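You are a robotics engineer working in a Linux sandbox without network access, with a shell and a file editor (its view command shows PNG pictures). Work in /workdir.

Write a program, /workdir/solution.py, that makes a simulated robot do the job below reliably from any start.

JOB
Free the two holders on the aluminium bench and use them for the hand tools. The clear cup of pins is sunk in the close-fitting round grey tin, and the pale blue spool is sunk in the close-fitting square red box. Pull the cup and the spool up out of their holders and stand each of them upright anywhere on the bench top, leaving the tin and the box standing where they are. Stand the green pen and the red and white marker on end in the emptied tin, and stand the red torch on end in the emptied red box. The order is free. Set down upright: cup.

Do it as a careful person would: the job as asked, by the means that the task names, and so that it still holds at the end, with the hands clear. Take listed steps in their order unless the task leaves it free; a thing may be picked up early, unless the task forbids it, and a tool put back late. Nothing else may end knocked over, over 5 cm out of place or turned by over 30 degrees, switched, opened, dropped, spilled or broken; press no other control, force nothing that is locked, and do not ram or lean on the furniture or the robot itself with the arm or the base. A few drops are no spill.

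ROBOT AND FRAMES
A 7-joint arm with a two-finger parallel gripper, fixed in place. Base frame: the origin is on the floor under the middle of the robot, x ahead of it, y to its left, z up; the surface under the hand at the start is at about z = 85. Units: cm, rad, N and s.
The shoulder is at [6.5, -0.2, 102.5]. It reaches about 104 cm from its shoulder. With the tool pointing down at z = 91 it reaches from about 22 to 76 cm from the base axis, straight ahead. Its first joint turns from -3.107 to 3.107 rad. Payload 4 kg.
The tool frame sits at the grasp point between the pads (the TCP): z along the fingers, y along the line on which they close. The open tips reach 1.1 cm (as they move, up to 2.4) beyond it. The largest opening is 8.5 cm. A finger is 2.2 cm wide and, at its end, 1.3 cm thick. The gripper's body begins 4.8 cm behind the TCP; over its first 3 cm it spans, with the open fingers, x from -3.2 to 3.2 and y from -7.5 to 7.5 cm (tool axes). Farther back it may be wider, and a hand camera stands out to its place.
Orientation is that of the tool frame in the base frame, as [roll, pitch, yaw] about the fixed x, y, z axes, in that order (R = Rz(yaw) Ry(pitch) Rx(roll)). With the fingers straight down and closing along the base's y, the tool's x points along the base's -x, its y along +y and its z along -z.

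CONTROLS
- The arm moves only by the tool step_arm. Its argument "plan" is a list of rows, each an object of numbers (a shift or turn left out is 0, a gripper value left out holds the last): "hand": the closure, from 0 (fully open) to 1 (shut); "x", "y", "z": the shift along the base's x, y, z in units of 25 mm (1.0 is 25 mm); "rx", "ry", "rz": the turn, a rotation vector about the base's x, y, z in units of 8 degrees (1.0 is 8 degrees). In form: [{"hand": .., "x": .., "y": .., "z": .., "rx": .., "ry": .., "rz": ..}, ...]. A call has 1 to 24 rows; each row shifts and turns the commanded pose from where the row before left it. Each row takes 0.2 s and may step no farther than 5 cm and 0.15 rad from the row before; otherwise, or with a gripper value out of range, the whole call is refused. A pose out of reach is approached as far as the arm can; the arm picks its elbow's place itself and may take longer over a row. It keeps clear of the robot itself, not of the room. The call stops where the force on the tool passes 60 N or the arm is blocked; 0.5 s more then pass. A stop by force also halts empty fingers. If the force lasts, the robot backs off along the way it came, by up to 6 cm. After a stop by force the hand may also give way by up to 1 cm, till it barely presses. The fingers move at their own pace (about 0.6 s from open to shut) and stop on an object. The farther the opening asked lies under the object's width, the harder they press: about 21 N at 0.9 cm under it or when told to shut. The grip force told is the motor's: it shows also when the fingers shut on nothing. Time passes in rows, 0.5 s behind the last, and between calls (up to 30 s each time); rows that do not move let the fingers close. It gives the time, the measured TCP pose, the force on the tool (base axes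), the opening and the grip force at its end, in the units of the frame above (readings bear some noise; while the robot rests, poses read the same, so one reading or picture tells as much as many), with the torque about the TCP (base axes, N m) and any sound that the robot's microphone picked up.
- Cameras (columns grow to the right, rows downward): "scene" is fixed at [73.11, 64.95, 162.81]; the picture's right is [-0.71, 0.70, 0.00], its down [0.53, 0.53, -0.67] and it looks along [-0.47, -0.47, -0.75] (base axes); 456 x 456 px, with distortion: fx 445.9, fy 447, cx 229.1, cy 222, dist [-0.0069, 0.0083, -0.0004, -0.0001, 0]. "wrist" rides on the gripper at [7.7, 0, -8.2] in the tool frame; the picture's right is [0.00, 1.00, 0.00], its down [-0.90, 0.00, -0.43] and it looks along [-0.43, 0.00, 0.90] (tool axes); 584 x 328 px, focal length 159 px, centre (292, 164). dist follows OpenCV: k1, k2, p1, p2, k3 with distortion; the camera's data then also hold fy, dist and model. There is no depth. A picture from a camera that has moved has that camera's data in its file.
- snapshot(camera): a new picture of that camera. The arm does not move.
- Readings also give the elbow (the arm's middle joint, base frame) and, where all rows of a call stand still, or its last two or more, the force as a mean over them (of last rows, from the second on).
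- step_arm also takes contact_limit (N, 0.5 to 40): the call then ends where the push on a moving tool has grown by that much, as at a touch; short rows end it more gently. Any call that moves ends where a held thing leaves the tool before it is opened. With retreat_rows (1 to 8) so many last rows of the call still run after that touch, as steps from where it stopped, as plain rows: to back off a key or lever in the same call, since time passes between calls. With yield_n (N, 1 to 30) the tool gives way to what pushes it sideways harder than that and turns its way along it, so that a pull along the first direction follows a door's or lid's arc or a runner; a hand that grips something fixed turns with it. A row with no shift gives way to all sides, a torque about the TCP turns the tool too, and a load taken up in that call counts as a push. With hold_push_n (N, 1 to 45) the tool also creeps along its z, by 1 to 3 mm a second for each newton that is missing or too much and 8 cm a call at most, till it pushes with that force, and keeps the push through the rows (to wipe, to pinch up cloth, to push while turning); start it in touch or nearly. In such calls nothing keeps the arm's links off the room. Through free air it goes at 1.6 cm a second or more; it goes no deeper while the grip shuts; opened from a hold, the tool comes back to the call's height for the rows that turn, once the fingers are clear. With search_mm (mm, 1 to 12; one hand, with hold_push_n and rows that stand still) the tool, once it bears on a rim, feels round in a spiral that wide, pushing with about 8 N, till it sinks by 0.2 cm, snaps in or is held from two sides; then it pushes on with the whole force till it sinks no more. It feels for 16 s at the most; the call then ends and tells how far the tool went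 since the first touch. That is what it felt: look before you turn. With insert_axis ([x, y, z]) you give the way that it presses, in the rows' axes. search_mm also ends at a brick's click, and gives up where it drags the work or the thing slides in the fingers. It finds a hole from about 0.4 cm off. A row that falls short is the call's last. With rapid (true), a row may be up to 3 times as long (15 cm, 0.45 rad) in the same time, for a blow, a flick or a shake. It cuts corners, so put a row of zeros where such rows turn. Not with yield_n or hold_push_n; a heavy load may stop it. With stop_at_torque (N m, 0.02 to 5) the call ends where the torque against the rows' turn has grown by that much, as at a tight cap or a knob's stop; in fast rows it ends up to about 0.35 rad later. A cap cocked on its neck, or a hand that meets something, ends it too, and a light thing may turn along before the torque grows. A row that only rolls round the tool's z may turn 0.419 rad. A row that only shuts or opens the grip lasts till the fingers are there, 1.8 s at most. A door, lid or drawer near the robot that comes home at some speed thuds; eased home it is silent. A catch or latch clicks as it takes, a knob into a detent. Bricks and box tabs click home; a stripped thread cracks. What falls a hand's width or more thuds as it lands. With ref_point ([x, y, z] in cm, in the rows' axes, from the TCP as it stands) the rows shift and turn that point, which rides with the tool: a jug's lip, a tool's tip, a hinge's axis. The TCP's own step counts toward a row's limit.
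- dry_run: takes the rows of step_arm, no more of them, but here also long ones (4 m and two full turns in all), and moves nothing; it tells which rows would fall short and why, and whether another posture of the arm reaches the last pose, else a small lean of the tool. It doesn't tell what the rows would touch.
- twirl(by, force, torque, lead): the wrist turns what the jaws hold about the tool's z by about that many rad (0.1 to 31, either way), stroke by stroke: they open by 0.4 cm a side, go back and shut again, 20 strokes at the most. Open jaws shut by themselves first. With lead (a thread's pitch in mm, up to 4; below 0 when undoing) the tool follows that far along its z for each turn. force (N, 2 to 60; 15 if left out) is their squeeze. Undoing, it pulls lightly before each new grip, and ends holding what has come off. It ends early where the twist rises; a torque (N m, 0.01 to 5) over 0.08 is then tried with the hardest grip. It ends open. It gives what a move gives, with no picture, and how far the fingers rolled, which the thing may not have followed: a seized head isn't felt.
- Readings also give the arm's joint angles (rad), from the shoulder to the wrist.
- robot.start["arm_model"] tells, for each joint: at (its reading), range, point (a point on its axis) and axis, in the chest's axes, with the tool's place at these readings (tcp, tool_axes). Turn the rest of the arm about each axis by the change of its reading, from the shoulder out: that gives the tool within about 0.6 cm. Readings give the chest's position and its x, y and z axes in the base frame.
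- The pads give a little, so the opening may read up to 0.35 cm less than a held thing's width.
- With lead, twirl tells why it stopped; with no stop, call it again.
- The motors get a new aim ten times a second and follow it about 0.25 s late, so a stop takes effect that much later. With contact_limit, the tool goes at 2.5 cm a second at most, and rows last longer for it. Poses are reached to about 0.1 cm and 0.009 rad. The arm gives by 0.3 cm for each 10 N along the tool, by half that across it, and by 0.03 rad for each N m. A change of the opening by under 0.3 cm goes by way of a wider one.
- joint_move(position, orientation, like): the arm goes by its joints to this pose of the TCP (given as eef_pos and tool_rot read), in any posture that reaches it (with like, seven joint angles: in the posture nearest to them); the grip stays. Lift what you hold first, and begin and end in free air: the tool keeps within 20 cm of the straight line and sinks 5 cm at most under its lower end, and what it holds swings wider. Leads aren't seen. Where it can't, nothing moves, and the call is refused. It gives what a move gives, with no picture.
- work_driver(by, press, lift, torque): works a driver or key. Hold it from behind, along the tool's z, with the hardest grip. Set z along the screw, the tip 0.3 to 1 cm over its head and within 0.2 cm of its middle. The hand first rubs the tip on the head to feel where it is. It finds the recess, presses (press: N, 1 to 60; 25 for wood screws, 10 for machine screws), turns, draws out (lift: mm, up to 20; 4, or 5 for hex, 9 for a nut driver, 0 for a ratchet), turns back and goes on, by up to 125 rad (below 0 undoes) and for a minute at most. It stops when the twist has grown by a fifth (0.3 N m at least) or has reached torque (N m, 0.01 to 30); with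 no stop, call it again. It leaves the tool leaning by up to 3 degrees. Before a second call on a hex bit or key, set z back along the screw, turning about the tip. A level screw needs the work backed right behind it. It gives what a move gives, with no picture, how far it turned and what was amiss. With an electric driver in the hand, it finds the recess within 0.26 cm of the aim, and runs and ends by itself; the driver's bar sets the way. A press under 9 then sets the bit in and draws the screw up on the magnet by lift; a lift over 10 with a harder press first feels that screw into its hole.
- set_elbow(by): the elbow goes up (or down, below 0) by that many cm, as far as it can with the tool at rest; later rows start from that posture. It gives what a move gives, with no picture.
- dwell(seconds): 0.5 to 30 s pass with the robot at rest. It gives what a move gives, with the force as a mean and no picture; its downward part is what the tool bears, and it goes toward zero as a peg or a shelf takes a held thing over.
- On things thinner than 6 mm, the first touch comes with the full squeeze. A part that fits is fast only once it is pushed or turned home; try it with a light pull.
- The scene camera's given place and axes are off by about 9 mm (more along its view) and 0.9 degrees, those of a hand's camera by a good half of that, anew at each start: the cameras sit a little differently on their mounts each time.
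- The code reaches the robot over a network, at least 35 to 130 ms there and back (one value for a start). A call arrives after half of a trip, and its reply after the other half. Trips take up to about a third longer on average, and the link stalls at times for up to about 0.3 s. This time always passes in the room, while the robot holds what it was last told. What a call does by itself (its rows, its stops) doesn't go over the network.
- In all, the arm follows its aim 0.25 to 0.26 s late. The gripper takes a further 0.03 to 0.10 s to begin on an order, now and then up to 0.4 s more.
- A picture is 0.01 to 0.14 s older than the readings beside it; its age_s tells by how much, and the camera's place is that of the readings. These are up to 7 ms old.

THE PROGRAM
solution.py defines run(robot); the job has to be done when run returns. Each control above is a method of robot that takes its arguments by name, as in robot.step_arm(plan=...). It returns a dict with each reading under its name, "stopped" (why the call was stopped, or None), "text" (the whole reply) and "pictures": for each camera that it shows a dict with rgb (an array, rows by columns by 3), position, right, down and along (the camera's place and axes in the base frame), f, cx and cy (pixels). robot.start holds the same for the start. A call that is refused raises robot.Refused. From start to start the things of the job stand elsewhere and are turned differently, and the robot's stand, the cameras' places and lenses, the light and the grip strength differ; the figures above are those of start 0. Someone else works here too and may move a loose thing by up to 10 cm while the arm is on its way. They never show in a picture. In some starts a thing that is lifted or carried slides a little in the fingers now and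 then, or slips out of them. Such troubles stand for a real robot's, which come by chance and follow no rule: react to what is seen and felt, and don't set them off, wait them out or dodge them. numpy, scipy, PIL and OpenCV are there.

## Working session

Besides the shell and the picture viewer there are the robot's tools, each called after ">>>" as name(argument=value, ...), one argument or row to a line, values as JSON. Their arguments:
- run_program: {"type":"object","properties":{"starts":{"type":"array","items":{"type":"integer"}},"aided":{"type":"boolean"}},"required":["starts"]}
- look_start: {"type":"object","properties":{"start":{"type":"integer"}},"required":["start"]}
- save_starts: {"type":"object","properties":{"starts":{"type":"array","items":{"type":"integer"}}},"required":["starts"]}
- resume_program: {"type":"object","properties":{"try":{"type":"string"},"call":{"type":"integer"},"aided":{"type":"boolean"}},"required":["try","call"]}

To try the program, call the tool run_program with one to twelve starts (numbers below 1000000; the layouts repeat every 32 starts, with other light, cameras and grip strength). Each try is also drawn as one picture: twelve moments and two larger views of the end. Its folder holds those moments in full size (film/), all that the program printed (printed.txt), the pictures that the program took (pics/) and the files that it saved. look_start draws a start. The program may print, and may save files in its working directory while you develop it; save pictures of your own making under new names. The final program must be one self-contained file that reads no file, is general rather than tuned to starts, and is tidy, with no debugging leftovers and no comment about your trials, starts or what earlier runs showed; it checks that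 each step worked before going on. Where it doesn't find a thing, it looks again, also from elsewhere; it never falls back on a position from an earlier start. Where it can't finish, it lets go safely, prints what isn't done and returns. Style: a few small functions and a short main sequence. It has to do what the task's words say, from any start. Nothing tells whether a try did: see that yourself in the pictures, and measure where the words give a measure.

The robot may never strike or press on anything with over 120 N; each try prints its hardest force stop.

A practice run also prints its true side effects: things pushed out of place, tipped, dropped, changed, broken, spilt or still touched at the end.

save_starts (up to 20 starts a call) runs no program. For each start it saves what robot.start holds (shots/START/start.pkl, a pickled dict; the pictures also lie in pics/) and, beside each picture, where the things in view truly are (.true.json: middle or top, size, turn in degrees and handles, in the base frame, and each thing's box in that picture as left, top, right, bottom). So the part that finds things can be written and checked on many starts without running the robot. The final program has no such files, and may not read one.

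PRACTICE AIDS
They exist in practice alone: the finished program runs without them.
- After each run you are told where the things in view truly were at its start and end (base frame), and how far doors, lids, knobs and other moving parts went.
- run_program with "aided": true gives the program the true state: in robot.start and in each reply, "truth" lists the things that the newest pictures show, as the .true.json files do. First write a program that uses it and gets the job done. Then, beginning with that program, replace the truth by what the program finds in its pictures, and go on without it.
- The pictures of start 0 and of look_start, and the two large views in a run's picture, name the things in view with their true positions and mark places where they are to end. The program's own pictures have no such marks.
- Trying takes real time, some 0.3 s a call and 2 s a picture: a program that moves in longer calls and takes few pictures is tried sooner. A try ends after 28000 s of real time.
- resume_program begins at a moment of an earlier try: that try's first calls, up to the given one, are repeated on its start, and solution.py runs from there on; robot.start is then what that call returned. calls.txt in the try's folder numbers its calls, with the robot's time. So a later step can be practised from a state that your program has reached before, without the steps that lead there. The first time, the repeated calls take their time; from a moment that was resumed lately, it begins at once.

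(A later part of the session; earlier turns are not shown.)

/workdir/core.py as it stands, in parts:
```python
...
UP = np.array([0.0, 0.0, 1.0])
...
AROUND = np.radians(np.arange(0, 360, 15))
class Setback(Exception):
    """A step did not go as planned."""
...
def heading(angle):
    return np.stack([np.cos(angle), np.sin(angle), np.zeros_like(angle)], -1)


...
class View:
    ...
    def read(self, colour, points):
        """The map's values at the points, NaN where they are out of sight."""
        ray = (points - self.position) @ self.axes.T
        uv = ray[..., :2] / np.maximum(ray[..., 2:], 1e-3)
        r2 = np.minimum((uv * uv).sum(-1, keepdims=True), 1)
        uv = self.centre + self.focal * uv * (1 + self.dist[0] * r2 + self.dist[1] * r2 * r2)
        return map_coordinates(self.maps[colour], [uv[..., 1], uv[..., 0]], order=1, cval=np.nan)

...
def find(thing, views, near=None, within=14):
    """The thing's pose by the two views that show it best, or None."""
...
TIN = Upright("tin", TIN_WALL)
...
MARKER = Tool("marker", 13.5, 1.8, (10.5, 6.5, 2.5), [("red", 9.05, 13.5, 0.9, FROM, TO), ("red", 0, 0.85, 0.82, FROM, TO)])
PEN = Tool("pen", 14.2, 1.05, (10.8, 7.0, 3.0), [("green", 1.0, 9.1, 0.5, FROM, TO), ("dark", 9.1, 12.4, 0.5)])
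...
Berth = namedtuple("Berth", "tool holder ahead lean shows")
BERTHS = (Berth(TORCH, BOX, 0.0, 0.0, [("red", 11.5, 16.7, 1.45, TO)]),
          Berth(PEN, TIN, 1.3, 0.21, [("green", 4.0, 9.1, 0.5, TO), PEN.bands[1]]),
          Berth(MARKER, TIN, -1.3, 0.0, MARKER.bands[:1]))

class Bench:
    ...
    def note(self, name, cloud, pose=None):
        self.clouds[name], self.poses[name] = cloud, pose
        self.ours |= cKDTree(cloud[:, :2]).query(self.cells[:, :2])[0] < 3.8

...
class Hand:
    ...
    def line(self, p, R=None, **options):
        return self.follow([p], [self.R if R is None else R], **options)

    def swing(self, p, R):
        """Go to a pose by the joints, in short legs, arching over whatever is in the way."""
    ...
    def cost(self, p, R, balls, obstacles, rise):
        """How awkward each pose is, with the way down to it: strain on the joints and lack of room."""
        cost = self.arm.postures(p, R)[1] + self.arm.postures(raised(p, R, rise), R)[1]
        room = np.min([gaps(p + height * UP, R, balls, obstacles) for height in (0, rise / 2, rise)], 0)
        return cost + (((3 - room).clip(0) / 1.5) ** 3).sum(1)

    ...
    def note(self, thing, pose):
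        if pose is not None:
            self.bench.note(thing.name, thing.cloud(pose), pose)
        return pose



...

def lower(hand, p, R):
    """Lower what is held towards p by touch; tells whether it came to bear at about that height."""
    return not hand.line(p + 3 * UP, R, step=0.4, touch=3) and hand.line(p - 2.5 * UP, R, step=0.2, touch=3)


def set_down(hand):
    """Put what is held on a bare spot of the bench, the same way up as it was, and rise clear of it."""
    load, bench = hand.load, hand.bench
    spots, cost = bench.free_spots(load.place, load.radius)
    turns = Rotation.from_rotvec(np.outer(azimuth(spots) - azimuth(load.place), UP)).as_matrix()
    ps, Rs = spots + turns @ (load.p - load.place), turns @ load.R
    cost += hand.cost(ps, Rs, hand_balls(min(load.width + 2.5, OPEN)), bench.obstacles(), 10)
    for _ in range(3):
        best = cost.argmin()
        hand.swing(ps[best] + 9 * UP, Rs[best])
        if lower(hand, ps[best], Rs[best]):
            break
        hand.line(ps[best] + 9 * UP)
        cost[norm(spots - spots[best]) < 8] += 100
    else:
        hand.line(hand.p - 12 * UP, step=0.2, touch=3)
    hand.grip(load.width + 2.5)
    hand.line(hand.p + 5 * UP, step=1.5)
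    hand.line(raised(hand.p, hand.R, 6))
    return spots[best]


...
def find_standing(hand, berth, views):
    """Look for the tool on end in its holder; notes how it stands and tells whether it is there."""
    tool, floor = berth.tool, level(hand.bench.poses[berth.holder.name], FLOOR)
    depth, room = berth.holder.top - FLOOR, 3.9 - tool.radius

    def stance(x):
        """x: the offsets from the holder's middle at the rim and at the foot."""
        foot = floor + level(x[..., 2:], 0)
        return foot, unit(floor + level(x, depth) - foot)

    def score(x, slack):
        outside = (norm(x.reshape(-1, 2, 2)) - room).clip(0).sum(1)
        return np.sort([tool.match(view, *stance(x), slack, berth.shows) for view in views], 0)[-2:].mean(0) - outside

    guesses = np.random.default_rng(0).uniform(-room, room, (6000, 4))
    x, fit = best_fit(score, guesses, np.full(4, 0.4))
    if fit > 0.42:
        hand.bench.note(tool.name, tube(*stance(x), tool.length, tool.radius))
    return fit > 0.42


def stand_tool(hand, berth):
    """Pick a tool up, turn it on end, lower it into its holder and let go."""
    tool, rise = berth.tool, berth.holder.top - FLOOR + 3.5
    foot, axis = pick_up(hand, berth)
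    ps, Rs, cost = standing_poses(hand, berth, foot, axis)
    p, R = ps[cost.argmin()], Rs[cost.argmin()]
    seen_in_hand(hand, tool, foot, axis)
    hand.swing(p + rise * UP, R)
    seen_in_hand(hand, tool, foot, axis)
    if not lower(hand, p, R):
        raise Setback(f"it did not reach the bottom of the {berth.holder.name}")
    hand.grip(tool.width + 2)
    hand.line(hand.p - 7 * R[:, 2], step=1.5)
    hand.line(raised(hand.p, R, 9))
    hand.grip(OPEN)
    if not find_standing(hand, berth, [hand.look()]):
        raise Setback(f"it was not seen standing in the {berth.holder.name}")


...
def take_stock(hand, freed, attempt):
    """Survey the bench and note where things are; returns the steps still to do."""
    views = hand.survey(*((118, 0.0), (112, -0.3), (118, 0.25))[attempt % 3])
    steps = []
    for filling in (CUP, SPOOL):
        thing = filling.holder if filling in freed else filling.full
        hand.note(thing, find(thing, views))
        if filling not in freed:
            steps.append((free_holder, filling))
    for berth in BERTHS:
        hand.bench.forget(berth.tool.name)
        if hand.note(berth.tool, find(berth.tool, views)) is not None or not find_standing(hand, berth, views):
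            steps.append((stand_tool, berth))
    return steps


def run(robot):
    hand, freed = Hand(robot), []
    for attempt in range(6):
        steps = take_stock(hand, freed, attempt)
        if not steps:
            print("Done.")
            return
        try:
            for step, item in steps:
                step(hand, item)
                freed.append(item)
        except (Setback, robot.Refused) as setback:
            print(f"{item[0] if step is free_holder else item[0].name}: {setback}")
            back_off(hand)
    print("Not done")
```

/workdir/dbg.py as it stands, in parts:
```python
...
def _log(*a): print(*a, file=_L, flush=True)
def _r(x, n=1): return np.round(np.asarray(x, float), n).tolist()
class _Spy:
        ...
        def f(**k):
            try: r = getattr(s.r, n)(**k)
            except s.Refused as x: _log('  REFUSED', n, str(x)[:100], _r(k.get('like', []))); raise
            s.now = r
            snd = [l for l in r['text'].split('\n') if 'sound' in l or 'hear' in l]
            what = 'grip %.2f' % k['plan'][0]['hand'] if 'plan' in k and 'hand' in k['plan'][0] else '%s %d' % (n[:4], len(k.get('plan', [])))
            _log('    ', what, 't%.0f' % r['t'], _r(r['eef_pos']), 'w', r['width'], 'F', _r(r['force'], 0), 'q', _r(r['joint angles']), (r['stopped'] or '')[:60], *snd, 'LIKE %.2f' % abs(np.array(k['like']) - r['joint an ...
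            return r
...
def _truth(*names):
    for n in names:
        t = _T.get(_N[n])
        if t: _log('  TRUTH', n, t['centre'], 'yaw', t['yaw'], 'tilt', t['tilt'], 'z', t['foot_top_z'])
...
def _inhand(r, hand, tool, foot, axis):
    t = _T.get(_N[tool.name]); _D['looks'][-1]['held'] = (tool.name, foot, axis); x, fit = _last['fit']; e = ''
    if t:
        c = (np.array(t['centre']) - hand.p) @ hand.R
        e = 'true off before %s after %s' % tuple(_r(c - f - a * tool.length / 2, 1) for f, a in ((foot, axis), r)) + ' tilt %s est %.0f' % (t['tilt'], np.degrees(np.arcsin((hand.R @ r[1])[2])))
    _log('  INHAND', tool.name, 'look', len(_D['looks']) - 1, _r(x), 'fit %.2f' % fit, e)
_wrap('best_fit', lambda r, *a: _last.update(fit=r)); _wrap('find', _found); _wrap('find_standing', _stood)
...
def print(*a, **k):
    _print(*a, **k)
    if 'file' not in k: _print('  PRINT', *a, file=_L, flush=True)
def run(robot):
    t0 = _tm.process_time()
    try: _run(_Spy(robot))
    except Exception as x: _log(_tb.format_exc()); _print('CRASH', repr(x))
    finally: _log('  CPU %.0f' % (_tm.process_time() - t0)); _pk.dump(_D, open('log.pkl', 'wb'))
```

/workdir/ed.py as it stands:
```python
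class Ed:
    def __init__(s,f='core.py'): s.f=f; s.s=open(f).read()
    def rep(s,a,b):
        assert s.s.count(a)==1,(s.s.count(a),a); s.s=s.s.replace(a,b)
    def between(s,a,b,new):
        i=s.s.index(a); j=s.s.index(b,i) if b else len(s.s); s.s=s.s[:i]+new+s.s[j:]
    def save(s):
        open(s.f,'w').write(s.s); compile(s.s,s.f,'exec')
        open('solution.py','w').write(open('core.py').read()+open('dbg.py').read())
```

>>> run_program(
  starts=[0],
  aided=true,
)

```text
start 0: the program ran to its end; ended at 818 s after 302 calls; force stops 0; side effects: pen is still touched; picture: runs/012_start0/film.png
truly, at the start (base frame, cm): pin cup middle [33.6, 37.1, 89.7], turned -45.0 degrees; aluminium bench top top [47.0, 36.9, 85.0], turned -45.0 degrees; sleeving spool middle [49.1, 31.5, 90.1], turned -45.0 degrees; marker pen middle [16.0, 47.5, 85.9], turned 16.0 degrees; scrap tin middle [33.6, 37.1, 88.5], turned -45.0 degrees; pen middle [2.0, 40.2, 85.5], turned 68.0 degrees; torch middle [55.6, 7.7, 87.2], turned -169.0 degrees; reject box middle [49.1, 31.5, 87.9], turned -45.0 degrees; hopper lid middle [16.8, 68.2, 99.0], turned to -0.0 degrees (shut 0.0, open 112.0)
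truly, at the end (base frame, cm): pin cup middle [38.7, 56.4, 89.3], turned -38.0 degrees; aluminium bench top top [47.0, 36.9, 85.0], turned -45.0 degrees; sleeving spool middle [49.1, 31.5, 90.1], turned -45.0 degrees; marker pen middle [16.0, 47.5, 85.9], turned 16.0 degrees; scrap tin middle [32.9, 37.5, 88.5], turned -44.0 degrees; pen middle [35.7, 35.6, 102.5], turned -48.0 degrees; torch middle [55.6, 7.7, 87.2], turned -169.0 degrees; reject box middle [49.1, 31.5, 87.9], turned -45.0 degrees; hopper lid middle [16.8, 68.2, 99.0], turned to -0.0 degrees (shut 0.0, open 112.0); light curtain test rod middle [70.3, 46.3, 89.6], turned -45.0 degrees; turning post middle [47.6, 72.1, 89.3], turned -45.0 degrees
truly, parts that move: hopper lid turns from 0 (shut) to 112 (open) degrees: -0 at the start, -0 to -0 on the way, -0 at the end; backlight button slides from 0 (shut) to 4 (open) mm: -0 at the start, -0 to -0 on the way, -0 at the end; shake button slides from 0 (shut) to 4 (open) mm: -0 at the start, -0 to -0 on the way, -0 at the end
```

```bash
cd /workdir && grep "EXP\|Error\|HELD" runs/012_start0/log.txt
```

```text
  HELD cup 6.16 tilt 0 cam -
  HELD pen 0.96 tilt 10 cam dn
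  EXP 1.3 12 0 0 dz 0.19 7(2.8) 42(1.6) 42(1.6) 42(1.6) tin moved [0.0, 0.0] 48 [85.1, 96.3] 134.0
  EXPH [-0.0, 0.1, -0.1]
  EXP 1.3 12 0.7 0 dz -0.03 7(3.0) 7(3.0) 7(3.0) 7(3.0) tin moved [-0.4, 0.2] 77 [85.3, 99.4] 149.0
  EXPH [-0.0, 0.1, -0.0]
  EXP 1.3 12 0.7 0.15 dz 0.06 0(3.0) 7(3.0) 7(3.0) 7(3.0) tin moved [0.5, -0.2] 79 [85.3, 99.5] -31.0
  EXPH [0.0, 0.1, -0.0]
  EXP 2.0 8 0.7 0 dz -0.02 7(3.0) 7(3.0) 7(3.0) 7(3.0) tin moved [-0.5, 0.4] 82 [85.3, 99.6] 132.0
  EXPH [0.1, 0.1, -0.1]
  EXP 2.0 8 0.7 0.15 dz -0.03 0(3.0) 0(3.0) 0(3.0) 0(3.0) tin moved [0.4, -0.4] 83 [85.3, 99.6] -48.0
  EXPH [-0.0, 0.1, 0.1]
  EXP 2.4 5 0.5 0 dz 0.04 0(3.0) 0(3.0) 0(3.0) 0(3.0) tin moved [-0.3, 0.4] 84 [85.4, 99.6] 139.0
  EXPH [-0.0, 0.1, 0.0]
  EXP 0.5 20 0.7 0 dz 0.11 19(3.0) 19(3.0) 19(3.0) 19(3.0) tin moved [0.4, -0.4] 70 [85.3, 99.0] -45.0
  EXPH [-0.0, 0.0, 0.0]
  EXP 2.0 8 1.2 0 dz 0.00 0(3.0) 0(3.0) 0(3.0) 0(3.0) tin moved [-1.1, 0.6] 82 [85.3, 99.6] 147.0
  EXPH [-0.1, 0.0, -0.0]
  EXP 1.3 12 0 0.15 dz 0.10 0(2.7) 12(3.1) 12(3.1) 12(3.1) tin moved [0.0, 0.0] 76 [85.3, 99.3] -33.0
  EXPH [-0.1, 0.1, -0.1]
  EXP 2.8 2 0.3 0 dz -0.00 0(2.8) 0(2.9) 0(2.9) 0(2.9) tin moved [0.3, -0.2] 87 [85.4, 99.6] -32.0
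  EXPH [-0.0, 0.1, -0.0]
```

```bash
cd /workdir && python - <<'E'
from ed import Ed
e=Ed()
e.rep("Berth(PEN, TIN, 1.3, 0.21,","Berth(PEN, TIN, 2.4, 0.16,")
e.rep("Berth(MARKER, TIN, -1.3, 0.0,","Berth(MARKER, TIN, -1.2, 0.0,")
e.between("def lower(","def set_down",'''def lower(hand, p, R, way=UP):
    """Lower what is held towards p by touch; tells whether it came to bear at about that height."""
    return not hand.line(p + 3 * way, R, step=0.4, touch=3) and hand.line(p - 2.5 * way, R, step=0.2, touch=3)


''')
e.rep("    hand.swing(p + rise * UP, R)\n","    hand.swing(p + rise * UP - 0.6 * berth.ahead * heading(AROUND[cost.argmin()]), R)\n")
e.rep("    if not lower(hand, p, R):\n        raise Setback(f\"it did","    if not lower(hand, p, R, R @ axis):\n        raise Setback(f\"it did")
e.rep('''        if hand.note(berth.tool, find(berth.tool, views)) is not None or not find_standing(hand, berth, views):
''','''        if berth.holder not in [f.holder for f in freed] or not find_standing(hand, berth, views):
            hand.note(berth.tool, find(berth.tool, views))
''')
e.rep("                freed.append(item)\n","                freed += [item] * (step is free_holder)\n")
e.rep("fit > 0.42:\n","fit > 0.5:\n"); e.rep("return fit > 0.42","return fit > 0.5")
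e.rep("range(6):\n        steps","range(8):\n        steps")
e.save()
d=Ed('dbg.py')
d.rep("    _log('  INHAND'","    if t: _log('  SLIDE', tool.name, _r(c - foot - axis * tool.length / 2), 'h %.1f' % (t['foot_top_z'][1] - t['foot_top_z'][0]), 'dz %.1f' % (t['foot_top_z'][0] - (hand.p + hand.R @ foot)[2]), 'fit', _r(x), '%.2f' % fit)\n    _log('  INHAND'")
d.rep("    except Exception as x:","    except Exception as x:"[:0]+"    except Exception as x:")
d.rep("    finally: _log(","    finally:\n        if _T: _truth('cup', 'spool', 'tin', 'box', 'torch', 'pen', 'marker')\n        _log(")
d.save()
E
cat > summ.py <<'E'
import sys,glob,re
for run in sys.argv[1:]:
  for d in sorted(glob.glob('runs/%03d_start*'%int(run)),key=lambda d:int(d.split('start')[1])):
    L=open(d+'/log.txt').read().split('\n'); out=[]
    for l in L:
        w=l.split()
        if not w: continue
        if w[0]=='PRINT': out.append('['+' '.join(w[1:])[:48]+']')
        if w[0]=='HELD': out.append('%s%s%s'%(w[1][:2],w[4],w[6][0]))
        if w[0]=='LOWER' and (abs(float(w[1]))>0.6 or w[2]!='True'): out.append('low'+w[1])
        if w[0]=='SLIDE':
            v=eval(re.search(r'\[.*?\]',l).group())
            if max(map(abs,v))>0.7: out.append('SLIDE%s h%s dz%s'%(v,w[w.index('h')+1],w[w.index('dz')+1]))
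        if w[0]=='Traceback': out.append('CRASH')
        if w[0]=='CPU': out.append('cpu'+w[1])
    T=[l for l in L if l.startswith('  TRUTH')][-7:]
    top={l.split()[1]:eval(l[l.index(' z ')+3:])[1] for l in T}
    print(d.split('start')[1]+':',' '.join(out),' '.join('%s%.1f'%(k[:2],top[k]) for k in top if k not in('tin','box')))
E
```

```text
(no output)
```

>>> run_program(
  starts=[3,4,5,6,7,8,9,12,18,22,23,28],
  aided=true,
)

```text
start 3: the program ran to its end; ended at 214 s after 96 calls; force stops 0; side effects: none; picture: runs/013_start3/film.png
truly, at the start (base frame, cm): pin cup middle [36.8, 41.0, 89.7], turned -45.0 degrees; sleeving spool middle [52.3, 35.4, 90.1], turned -45.0 degrees; marker pen middle [21.2, 37.5, 85.9], turned -159.0 degrees; scrap tin middle [36.8, 41.0, 88.5], turned -45.0 degrees; pen middle [3.5, 49.6, 85.5], turned 62.0 degrees; torch middle [36.6, 20.0, 87.2], turned 79.0 degrees; reject box middle [52.3, 35.4, 87.9], turned -45.0 degrees; hopper lid middle [16.8, 75.2, 99.0], turned to -0.0 degrees (shut 0.0, open 112.0); backlight button middle [5.4, 73.8, 88.4], slid to -0.0 (shut 0.0, open 0.4)
truly, at the end (base frame, cm): pin cup middle [26.8, 58.4, 89.3], turned -29.0 degrees; sleeving spool middle [52.3, 35.4, 90.1], turned -45.0 degrees; marker pen middle [21.2, 37.5, 85.9], turned -159.0 degrees; scrap tin middle [36.8, 41.0, 88.5], turned -45.0 degrees; torch middle [36.6, 20.0, 87.2], turned 79.0 degrees; reject box middle [52.3, 35.4, 87.9], turned -45.0 degrees; pressed parts dish middle [72.5, 8.9, 85.4], turned -45.0 degrees
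truly, parts that move: hopper lid turns from 0 (shut) to 112 (open) degrees: -0 at the start, -0 to -0 on the way, -0 at the end; backlight button slides from 0 (shut) to 4 (open) mm: -0 at the start, -0 to -0 on the way, -0 at the end; shake button slides from 0 (shut) to 4 (open) mm: -0 at the start, -0 to -0 on the way, -0 at the end; feed button slides from 0 (shut) to 4 (open) mm: -0 at the start, -0 to -0 on the way, -0 at the end
spool: the box was not found
spool: the box was not found
spool: the box was not found
spool: the box was not found
spool: the box was not found
spool: the box was not found
spool: the box was not found
spool: the box was not found
Not done

start 4: the program ran to its end; ended at 271 s after 136 calls; force stops 0; side effects: none; picture: runs/013_start4/film.png
truly, at the start (base frame, cm): pin cup middle [48.5, 27.3, 89.7], turned -45.0 degrees; aluminium bench top top [47.0, 36.9, 85.0], turned -45.0 degrees; sleeving spool middle [64.1, 21.7, 90.1], turned -45.0 degrees; marker pen middle [32.6, 64.9, 85.9], turned -85.0 degrees; scrap tin middle [48.5, 27.3, 88.5], turned -45.0 degrees; pen middle [14.1, 44.7, 85.5], turned -44.0 degrees; torch middle [61.7, 0.7, 87.2], turned -31.0 degrees; reject box middle [64.1, 21.7, 87.9], turned -45.0 degrees; hopper lid middle [16.8, 68.2, 99.0], turned to -0.0 degrees (shut 0.0, open 112.0)
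truly, at the end (base frame, cm): pin cup middle [48.6, 47.4, 89.3], turned -28.0 degrees; aluminium bench top top [47.0, 36.9, 85.0], turned -45.0 degrees; sleeving spool middle [58.9, 40.9, 89.7], turned -27.0 degrees; marker pen middle [48.6, 26.8, 92.1], turned 106.0 degrees; scrap tin middle [48.2, 27.8, 88.5], turned -45.0 degrees; pen middle [46.7, 30.5, 92.4], turned 115.0 degrees; torch middle [63.8, 21.3, 93.6], turned 24.0 degrees; reject box middle [64.1, 21.7, 87.9], turned -45.0 degrees; hopper lid middle [16.8, 68.2, 99.0], turned to -0.0 degrees (shut 0.0, open 112.0); turning post middle [47.6, 72.1, 89.3], turned -45.0 degrees
truly, parts that move: hopper lid turns from 0 (shut) to 112 (open) degrees: -0 at the start, -0 to -0 on the way, -0 at the end; backlight button slides from 0 (shut) to 4 (open) mm: -0 at the start, -0 to -0 on the way, -0 at the end; shake button slides from 0 (shut) to 4 (open) mm: -0 at the start, -0 to -0 on the way, -0 at the end; feed button slides from 0 (shut) to 4 (open) mm: -0 at the start, -0 to -0 on the way, -0 at the end; start enable button slides from 0 (shut) to 4 (open) mm: -0 at the start, -0 to -0 on the way, -0 at the end
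Done.

start 5: the program ran to its end; ended at 288 s after 147 calls; force stops 0; side effects: none; picture: runs/013_start5/film.png
truly, at the start (base frame, cm): pin cup middle [50.5, 27.3, 89.7], turned -45.0 degrees; aluminium bench top top [47.0, 44.0, 85.0], turned -45.0 degrees; sleeving spool middle [66.0, 21.7, 90.1], turned -45.0 degrees; marker pen middle [51.1, 48.5, 85.9], turned 57.0 degrees; scrap tin middle [50.5, 27.3, 88.5], turned -45.0 degrees; pen middle [39.2, 35.5, 85.5], turned 157.0 degrees; torch middle [63.9, -13.8, 87.2], turned -156.0 degrees; reject box middle [66.0, 21.7, 87.9], turned -45.0 degrees; pressed parts dish middle [72.5, 8.9, 85.4], turned -45.0 degrees
truly, at the end (base frame, cm): pin cup middle [62.7, 39.3, 89.3], turned -42.0 degrees; aluminium bench top top [47.0, 44.0, 85.0], turned -45.0 degrees; sleeving spool middle [60.8, 2.3, 89.7], turned -63.0 degrees; marker pen middle [50.6, 26.1, 92.1], turned 95.0 degrees; scrap tin middle [50.2, 27.8, 88.5], turned -45.0 degrees; pen middle [48.7, 30.3, 92.4], turned 111.0 degrees; torch middle [65.8, 21.7, 93.6], turned 39.0 degrees; reject box middle [66.0, 21.7, 87.9], turned -45.0 degrees; pressed parts dish middle [72.5, 8.9, 85.4], turned -45.0 degrees
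truly, parts that move: hopper lid turns from 0 (shut) to 112 (open) degrees: -0 at the start, -0 to -0 on the way, -0 at the end; feed button slides from 0 (shut) to 4 (open) mm: -0 at the start, -0 to -0 on the way, -0 at the end; backlight button slides from 0 (shut) to 4 (open) mm: -0 at the start, -0 to -0 on the way, -0 at the end; shake button slides from 0 (shut) to 4 (open) mm: -0 at the start, -0 to -0 on the way, -0 at the end
pen: the pen was not found
Done.

start 6: the program ran to its end; ended at 266 s after 137 calls; force stops 0; side effects: none; picture: runs/013_start6/film.png
truly, at the start (base frame, cm): pin cup middle [41.6, 27.5, 89.7], turned -45.0 degrees; aluminium bench top top [47.0, 44.0, 85.0], turned -45.0 degrees; sleeving spool middle [57.1, 21.8, 90.1], turned -45.0 degrees; marker pen middle [35.3, 59.4, 85.9], turned 161.0 degrees; scrap tin middle [41.6, 27.5, 88.5], turned -45.0 degrees; pen middle [17.2, 32.3, 85.5], turned 86.0 degrees; torch middle [46.9, 14.5, 87.2], turned 176.0 degrees; reject box middle [57.1, 21.8, 87.9], turned -45.0 degrees
truly, at the end (base frame, cm): pin cup middle [50.1, 42.1, 89.3], turned -43.0 degrees; aluminium bench top top [47.0, 44.0, 85.0], turned -45.0 degrees; sleeving spool middle [62.5, 2.4, 89.7], turned -65.0 degrees; marker pen middle [42.2, 26.9, 92.1], turned 122.0 degrees; scrap tin middle [41.4, 27.8, 88.5], turned -43.0 degrees; pen middle [40.3, 30.6, 92.4], turned 126.0 degrees; torch middle [57.1, 21.4, 93.6], turned 84.0 degrees; reject box middle [57.1, 21.8, 87.9], turned -45.0 degrees; hopper lid middle [16.8, 75.2, 99.0], turned to -0.0 degrees (shut 0.0, open 112.0)
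truly, parts that move: hopper lid turns from 0 (shut) to 112 (open) degrees: -0 at the start, -0 to -0 on the way, -0 at the end
Done.

start 7: the program ran to its end; ended at 592 s after 292 calls; force stops 0; side effects: none; picture: runs/013_start7/film.png
truly, at the start (base frame, cm): pin cup middle [42.4, 35.4, 89.7], turned -45.0 degrees; aluminium bench top top [50.5, 40.5, 85.0], turned -45.0 degrees; sleeving spool middle [58.0, 29.7, 90.1], turned -45.0 degrees; marker pen middle [47.8, 55.5, 85.9], turned -177.0 degrees; scrap tin middle [42.4, 35.4, 88.5], turned -45.0 degrees; pen middle [29.3, 44.4, 85.5], turned -97.0 degrees; torch middle [31.0, 14.9, 87.2], turned 13.0 degrees; reject box middle [58.0, 29.7, 87.9], turned -45.0 degrees
truly, at the end (base frame, cm): pin cup middle [54.7, 15.4, 89.3], turned -74.0 degrees; sleeving spool middle [67.9, 12.2, 89.7], turned -68.0 degrees; marker pen middle [33.0, 63.2, 85.9], turned 110.0 degrees; scrap tin middle [45.6, 32.6, 88.5], turned -31.0 degrees; pen middle [48.4, 31.5, 92.4], turned -1.0 degrees; torch middle [58.0, 29.9, 93.6], turned -36.0 degrees; reject box middle [57.9, 29.7, 87.9], turned -45.0 degrees; hopper lid middle [20.3, 71.7, 99.0], turned to -0.0 degrees (shut 0.0, open 112.0); turning post middle [51.2, 75.6, 89.3], turned -45.0 degrees; feed button middle [4.3, 74.9, 88.4], slid to -0.0 (shut 0.0, open 0.4); reject box lid middle [51.6, 85.6, 85.4], turned -45.0 degrees; slotted cover middle [35.0, 98.6, 88.9], turned -45.0 degrees; collecting tray middle [34.9, 98.6, 86.5], turned -45.0 degrees
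truly, parts that move: hopper lid turns from 0 (shut) to 112 (open) degrees: -0 at the start, -0 to -0 on the way, -0 at the end; backlight button slides from 0 (shut) to 4 (open) mm: -0 at the start, -0 to -0 on the way, -0 at the end; shake button slides from 0 (shut) to 4 (open) mm: -0 at the start, -0 to -0 on the way, -0 at the end; feed button slides from 0 (shut) to 4 (open) mm: -0 at the start, -0 to -0 on the way, -0 at the end
cup: the arm fell short
marker: it slipped out of the fingers
pen: the pen was not found
marker: it did not reach the bottom of the tin
marker: it lies too close to something and is moved clear first
marker: it lies too close to something and is moved clear first
marker: the arm fell short
marker: the fingers met something
Not done

start 8: the program ran to its end; ended at 355 s after 161 calls; force stops 0; side effects: sleeve spool tipped; picture: runs/013_start8/film.png
truly, at the start (base frame, cm): pin cup middle [52.4, 38.3, 89.7], turned -45.0 degrees; aluminium bench top top [47.0, 44.0, 85.0], turned -45.0 degrees; sleeving spool middle [67.9, 32.6, 90.1], turned -45.0 degrees; marker pen middle [25.7, 37.0, 85.9], turned -138.0 degrees; scrap tin middle [52.4, 38.3, 88.5], turned -45.0 degrees; pen middle [16.5, 52.7, 85.5], turned -135.0 degrees; torch middle [61.9, 16.4, 87.2], turned 20.0 degrees; reject box middle [67.9, 32.6, 87.9], turned -45.0 degrees
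truly, at the end (base frame, cm): pin cup middle [42.4, 55.6, 89.3], turned -28.0 degrees; aluminium bench top top [47.0, 44.0, 85.0], turned -45.0 degrees; sleeving spool middle [68.5, 42.4, 89.7], turned -100.0 degrees; marker pen middle [25.7, 37.0, 85.9], turned -138.0 degrees; scrap tin middle [52.2, 38.2, 88.5], turned -47.0 degrees; pen middle [16.5, 52.7, 85.5], turned -135.0 degrees; torch middle [61.9, 16.4, 87.2], turned 20.0 degrees; reject box middle [67.9, 32.6, 87.9], turned -45.0 degrees; pressed parts dish middle [72.5, 8.9, 85.4], turned -45.0 degrees; light curtain test rod middle [89.1, 47.4, 89.6], turned -45.0 degrees
truly, parts that move: hopper lid turns from 0 (shut) to 112 (open) degrees: -0 at the start, -0 to -0 on the way, -0 at the end
spool: the arm fell short
spool: the box was not found
spool: the arm fell short
spool: the box was not found
spool: the box was not found
spool: the arm fell short
spool: the box was not found
spool: the box was not found
Not done

start 9: the program ran to its end; ended at 580 s after 301 calls; force stops 0; side effects: none; picture: runs/013_start9/film.png
truly, at the start (base frame, cm): pin cup middle [42.4, 35.4, 89.7], turned -45.0 degrees; aluminium bench top top [47.0, 44.0, 85.0], turned -45.0 degrees; sleeving spool middle [58.0, 29.7, 90.1], turned -45.0 degrees; marker pen middle [44.9, 60.6, 85.9], turned 120.0 degrees; scrap tin middle [42.4, 35.4, 88.5], turned -45.0 degrees; pen middle [25.7, 30.5, 85.5], turned 82.0 degrees; torch middle [62.7, -5.1, 87.2], turned 8.0 degrees; reject box middle [58.0, 29.7, 87.9], turned -45.0 degrees; pressed parts dish middle [72.5, 8.9, 85.4], turned -45.0 degrees
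truly, at the end (base frame, cm): pin cup middle [25.1, 45.2, 89.3], turned -14.0 degrees; aluminium bench top top [47.0, 44.0, 85.0], turned -45.0 degrees; sleeving spool middle [65.0, 17.1, 89.7], turned -49.0 degrees; marker pen middle [36.5, 63.3, 85.9], turned 126.0 degrees; scrap tin middle [42.1, 36.2, 88.5], turned -42.0 degrees; pen middle [40.8, 38.8, 92.4], turned 119.0 degrees; torch middle [58.0, 29.3, 93.6], turned 54.0 degrees; reject box middle [57.9, 29.7, 87.9], turned -45.0 degrees; turning post middle [47.6, 79.1, 89.3], turned -45.0 degrees; hopper lid middle [16.8, 75.2, 99.0], turned to -0.0 degrees (shut 0.0, open 112.0); reject box lid middle [48.0, 89.1, 85.4], turned -45.0 degrees; drilled flat bar middle [72.2, 78.8, 85.4], turned -44.0 degrees
truly, parts that move: hopper lid turns from 0 (shut) to 112 (open) degrees: -0 at the start, -0 to -0 on the way, -0 at the end; backlight button slides from 0 (shut) to 4 (open) mm: -0 at the start, -0 to -0 on the way, -0 at the end; shake button slides from 0 (shut) to 4 (open) mm: -0 at the start, -0 to -0 on the way, -0 at the end; feed button slides from 0 (shut) to 4 (open) mm: -0 at the start, -0 to -0 on the way, -0 at the end
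pen: the pen was not found
pen: it slipped out of the fingers
marker: it lies too close to something and is moved clear first
marker: it lies too close to something and is moved clear first
marker: it lies too close to something and is moved clear first
marker: it lies too close to something and is moved clear first
marker: it lies too close to something and is moved clear first
marker: it lies too close to something and is moved clear first
Not done

start 12: the program ran to its end; ended at 219 s after 96 calls; force stops 0; side effects: none; picture: runs/013_start12/film.png
truly, at the start (base frame, cm): pin cup middle [59.0, 25.9, 89.7], turned -45.0 degrees; aluminium bench top top [54.1, 44.0, 85.0], turned -45.0 degrees; sleeving spool middle [74.5, 20.3, 90.1], turned -45.0 degrees; marker pen middle [32.3, 42.9, 85.9], turned 61.0 degrees; scrap tin middle [59.0, 25.9, 88.5], turned -45.0 degrees; pen middle [42.1, 20.9, 85.5], turned -67.0 degrees; torch middle [71.9, -4.0, 87.2], turned 141.0 degrees; reject box middle [74.5, 20.3, 87.9], turned -45.0 degrees
truly, at the end (base frame, cm): pin cup middle [53.8, 45.2, 89.3], turned -28.0 degrees; aluminium bench top top [54.1, 44.0, 85.0], turned -45.0 degrees; sleeving spool middle [74.5, 20.3, 90.1], turned -45.0 degrees; marker pen middle [32.3, 42.9, 85.9], turned 61.0 degrees; scrap tin middle [59.0, 25.9, 88.5], turned -45.0 degrees; pen middle [42.1, 20.9, 85.5], turned -67.0 degrees; torch middle [71.9, -4.0, 87.2], turned 141.0 degrees; reject box middle [74.5, 20.3, 87.9], turned -45.0 degrees; pressed parts dish middle [79.5, 8.9, 85.4], turned -45.0 degrees
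truly, parts that move: hopper lid turns from 0 (shut) to 112 (open) degrees: -0 at the start, -0 to -0 on the way, -0 at the end; backlight button slides from 0 (shut) to 4 (open) mm: -0 at the start, -0 to -0 on the way, -0 at the end; shake button slides from 0 (shut) to 4 (open) mm: -0 at the start, -0 to -0 on the way, -0 at the end; feed button slides from 0 (shut) to 4 (open) mm: -0 at the start, -0 to -0 on the way, -0 at the end
spool: the box was not found
spool: the box was not found
spool: the box was not found
spool: the box was not found
spool: the box was not found
spool: the box was not found
spool: the box was not found
spool: the box was not found
Not done

start 18: the program ran to its end; ended at 438 s after 214 calls; force stops 0; side effects: none; picture: runs/013_start18/film.png
truly, at the start (base frame, cm): pin cup middle [49.5, 35.4, 89.7], turned -45.0 degrees; aluminium bench top top [47.0, 44.0, 85.0], turned -45.0 degrees; sleeving spool middle [65.0, 29.7, 90.1], turned -45.0 degrees; marker pen middle [32.4, 71.1, 85.9], turned 68.0 degrees; scrap tin middle [49.5, 35.4, 88.5], turned -45.0 degrees; pen middle [28.6, 33.4, 85.5], turned -79.0 degrees; torch middle [43.8, 14.2, 87.2], turned 130.0 degrees; reject box middle [65.0, 29.7, 87.9], turned -45.0 degrees
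truly, at the end (base frame, cm): pin cup middle [44.3, 54.7, 89.3], turned -29.0 degrees; aluminium bench top top [47.0, 44.0, 85.0], turned -45.0 degrees; sleeving spool middle [59.8, 10.0, 89.7], turned -61.0 degrees; marker pen middle [48.6, 36.1, 92.1], turned -10.0 degrees; scrap tin middle [49.9, 35.6, 88.5], turned -44.0 degrees; pen middle [52.5, 37.1, 92.4], turned 24.0 degrees; torch middle [64.2, 29.6, 93.6], turned 39.0 degrees; reject box middle [65.0, 29.7, 87.9], turned -45.0 degrees; pressed parts dish middle [72.5, 8.9, 85.4], turned -45.0 degrees
truly, parts that move: hopper lid turns from 0 (shut) to 112 (open) degrees: -0 at the start, -0 to -0 on the way, -0 at the end; backlight button slides from 0 (shut) to 4 (open) mm: -0 at the start, -0 to -0 on the way, -0 at the end; shake button slides from 0 (shut) to 4 (open) mm: -0 at the start, -0 to -0 on the way, -0 at the end; feed button slides from 0 (shut) to 4 (open) mm: -0 at the start, -0 to -0 on the way, -0 at the end
spool: the box was not found
torch: the torch was not found
marker: the marker was not found
marker: it slipped out of the fingers
marker: it lies too close to something and is moved clear first
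Done.

start 22: the program ran to its end; ended at 408 s after 201 calls; force stops 0; side effects: pin cup tipped; scrap tin was pushed out of place; pin cup was dropped, not set down; picture: runs/013_start22/film.png
truly, at the start (base frame, cm): pin cup middle [36.4, 41.4, 89.7], turned -45.0 degrees; aluminium bench top top [50.5, 40.5, 85.0], turned -45.0 degrees; sleeving spool middle [52.0, 35.7, 90.1], turned -45.0 degrees; marker pen middle [19.6, 56.9, 85.9], turned -104.0 degrees; scrap tin middle [36.4, 41.4, 88.5], turned -45.0 degrees; pen middle [25.6, 50.1, 85.5], turned -118.0 degrees; torch middle [59.7, 7.1, 87.2], turned -55.0 degrees; reject box middle [52.0, 35.7, 87.9], turned -45.0 degrees
truly, at the end (base frame, cm): pin cup middle [30.9, 25.8, 87.9], turned -16.0 degrees; aluminium bench top top [50.5, 40.5, 85.0], turned -45.0 degrees; sleeving spool middle [52.0, 35.7, 90.1], turned -45.0 degrees; marker pen middle [19.6, 56.9, 85.9], turned -104.0 degrees; scrap tin middle [27.8, 52.1, 88.5], turned -42.0 degrees; pen middle [23.1, 52.1, 85.4], turned -100.0 degrees; torch middle [59.7, 7.1, 87.2], turned -55.0 degrees; reject box middle [52.0, 35.7, 87.9], turned -45.0 degrees; hopper lid middle [20.3, 71.7, 99.0], turned to -0.0 degrees (shut 0.0, open 112.0); shake button middle [6.6, 72.6, 88.4], slid to -0.0 (shut 0.0, open 0.4); turning post middle [51.2, 75.6, 89.3], turned -45.0 degrees; feed button middle [4.3, 74.9, 88.4], slid to -0.0 (shut 0.0, open 0.4)
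truly, parts that move: hopper lid turns from 0 (shut) to 112 (open) degrees: -0 at the start, -0 to -0 on the way, -0 at the end; shake button slides from 0 (shut) to 4 (open) mm: -0 at the start, -0 to -0 on the way, -0 at the end; backlight button slides from 0 (shut) to 4 (open) mm: -0 at the start, -0 to -0 on the way, -0 at the end; feed button slides from 0 (shut) to 4 (open) mm: -0 at the start, -0 to -0 on the way, -0 at the end
cup: the arm fell short
cup: the fingers did not close on it
cup: the fingers did not close on it
cup: the fingers did not close on it
cup: the fingers did not close on it
cup: the fingers did not close on it
cup: the fingers did not close on it
cup: the fingers did not close on it
Not done

start 23: the program ran to its end; ended at 269 s after 120 calls; force stops 0; side effects: sleeve spool tipped; sleeve spool was dropped, not set down; picture: runs/013_start23/film.png
truly, at the start (base frame, cm): pin cup middle [55.5, 48.5, 89.7], turned -45.0 degrees; aluminium bench top top [47.0, 51.1, 85.0], turned -45.0 degrees; sleeving spool middle [71.0, 42.8, 90.1], turned -45.0 degrees; marker pen middle [38.2, 62.2, 85.9], turned -92.0 degrees; scrap tin middle [55.5, 48.5, 88.5], turned -45.0 degrees; pen middle [37.0, 37.8, 85.5], turned 66.0 degrees; torch middle [56.1, 23.2, 87.2], turned -172.0 degrees; reject box middle [71.0, 42.8, 87.9], turned -45.0 degrees
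truly, at the end (base frame, cm): pin cup middle [47.0, 40.0, 89.3], turned -45.0 degrees; aluminium bench top top [47.0, 51.1, 85.0], turned -45.0 degrees; sleeving spool middle [70.1, 31.7, 88.4], turned 67.0 degrees; marker pen middle [38.2, 62.2, 85.9], turned -92.0 degrees; scrap tin middle [55.5, 48.5, 88.5], turned -45.0 degrees; pen middle [37.0, 37.8, 85.5], turned 66.0 degrees; torch middle [56.1, 23.2, 87.2], turned -172.0 degrees; reject box middle [71.3, 43.6, 87.9], turned -42.0 degrees; pressed parts dish middle [72.5, 15.9, 85.4], turned -45.0 degrees; light curtain test rod middle [92.2, 57.6, 89.6], turned -45.0 degrees; green note middle [83.4, 74.0, 85.1]
spool: the box was not found
spool: the box was not found
spool: the box was not found
spool: the box was not found
spool: the box was not found
spool: the box was not found
spool: the arm fell short
spool: the box was not found
Not done

start 28: the program ran to its end; ended at 298 s after 151 calls; force stops 0; side effects: none; picture: runs/013_start28/film.png
truly, at the start (base frame, cm): pin cup middle [43.4, 41.5, 89.7], turned -45.0 degrees; aluminium bench top top [50.5, 47.5, 85.0], turned -45.0 degrees; sleeving spool middle [59.0, 35.8, 90.1], turned -45.0 degrees; marker pen middle [26.5, 71.9, 85.9], turned -88.0 degrees; scrap tin middle [43.4, 41.5, 88.5], turned -45.0 degrees; pen middle [23.4, 51.8, 85.5], turned 152.0 degrees; torch middle [25.0, 29.7, 87.2], turned 104.0 degrees; reject box middle [59.0, 35.8, 87.9], turned -45.0 degrees
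truly, at the end (base frame, cm): pin cup middle [43.3, 56.0, 89.3], turned -37.0 degrees; aluminium bench top top [50.5, 47.5, 85.0], turned -45.0 degrees; sleeving spool middle [59.0, 15.9, 89.7], turned -62.0 degrees; marker pen middle [42.6, 41.8, 92.1], turned -26.0 degrees; scrap tin middle [44.1, 41.1, 88.5], turned -45.0 degrees; pen middle [46.6, 39.5, 92.4], turned -31.0 degrees; torch middle [59.2, 35.4, 93.6], turned 53.0 degrees; reject box middle [59.0, 35.8, 87.9], turned -45.0 degrees; hopper lid middle [20.3, 78.8, 99.0], turned to -0.0 degrees (shut 0.0, open 112.0)
truly, parts that move: hopper lid turns from 0 (shut) to 112 (open) degrees: -0 at the start, -0 to -0 on the way, -0 at the end
torch: the torch was not found
Done.
```

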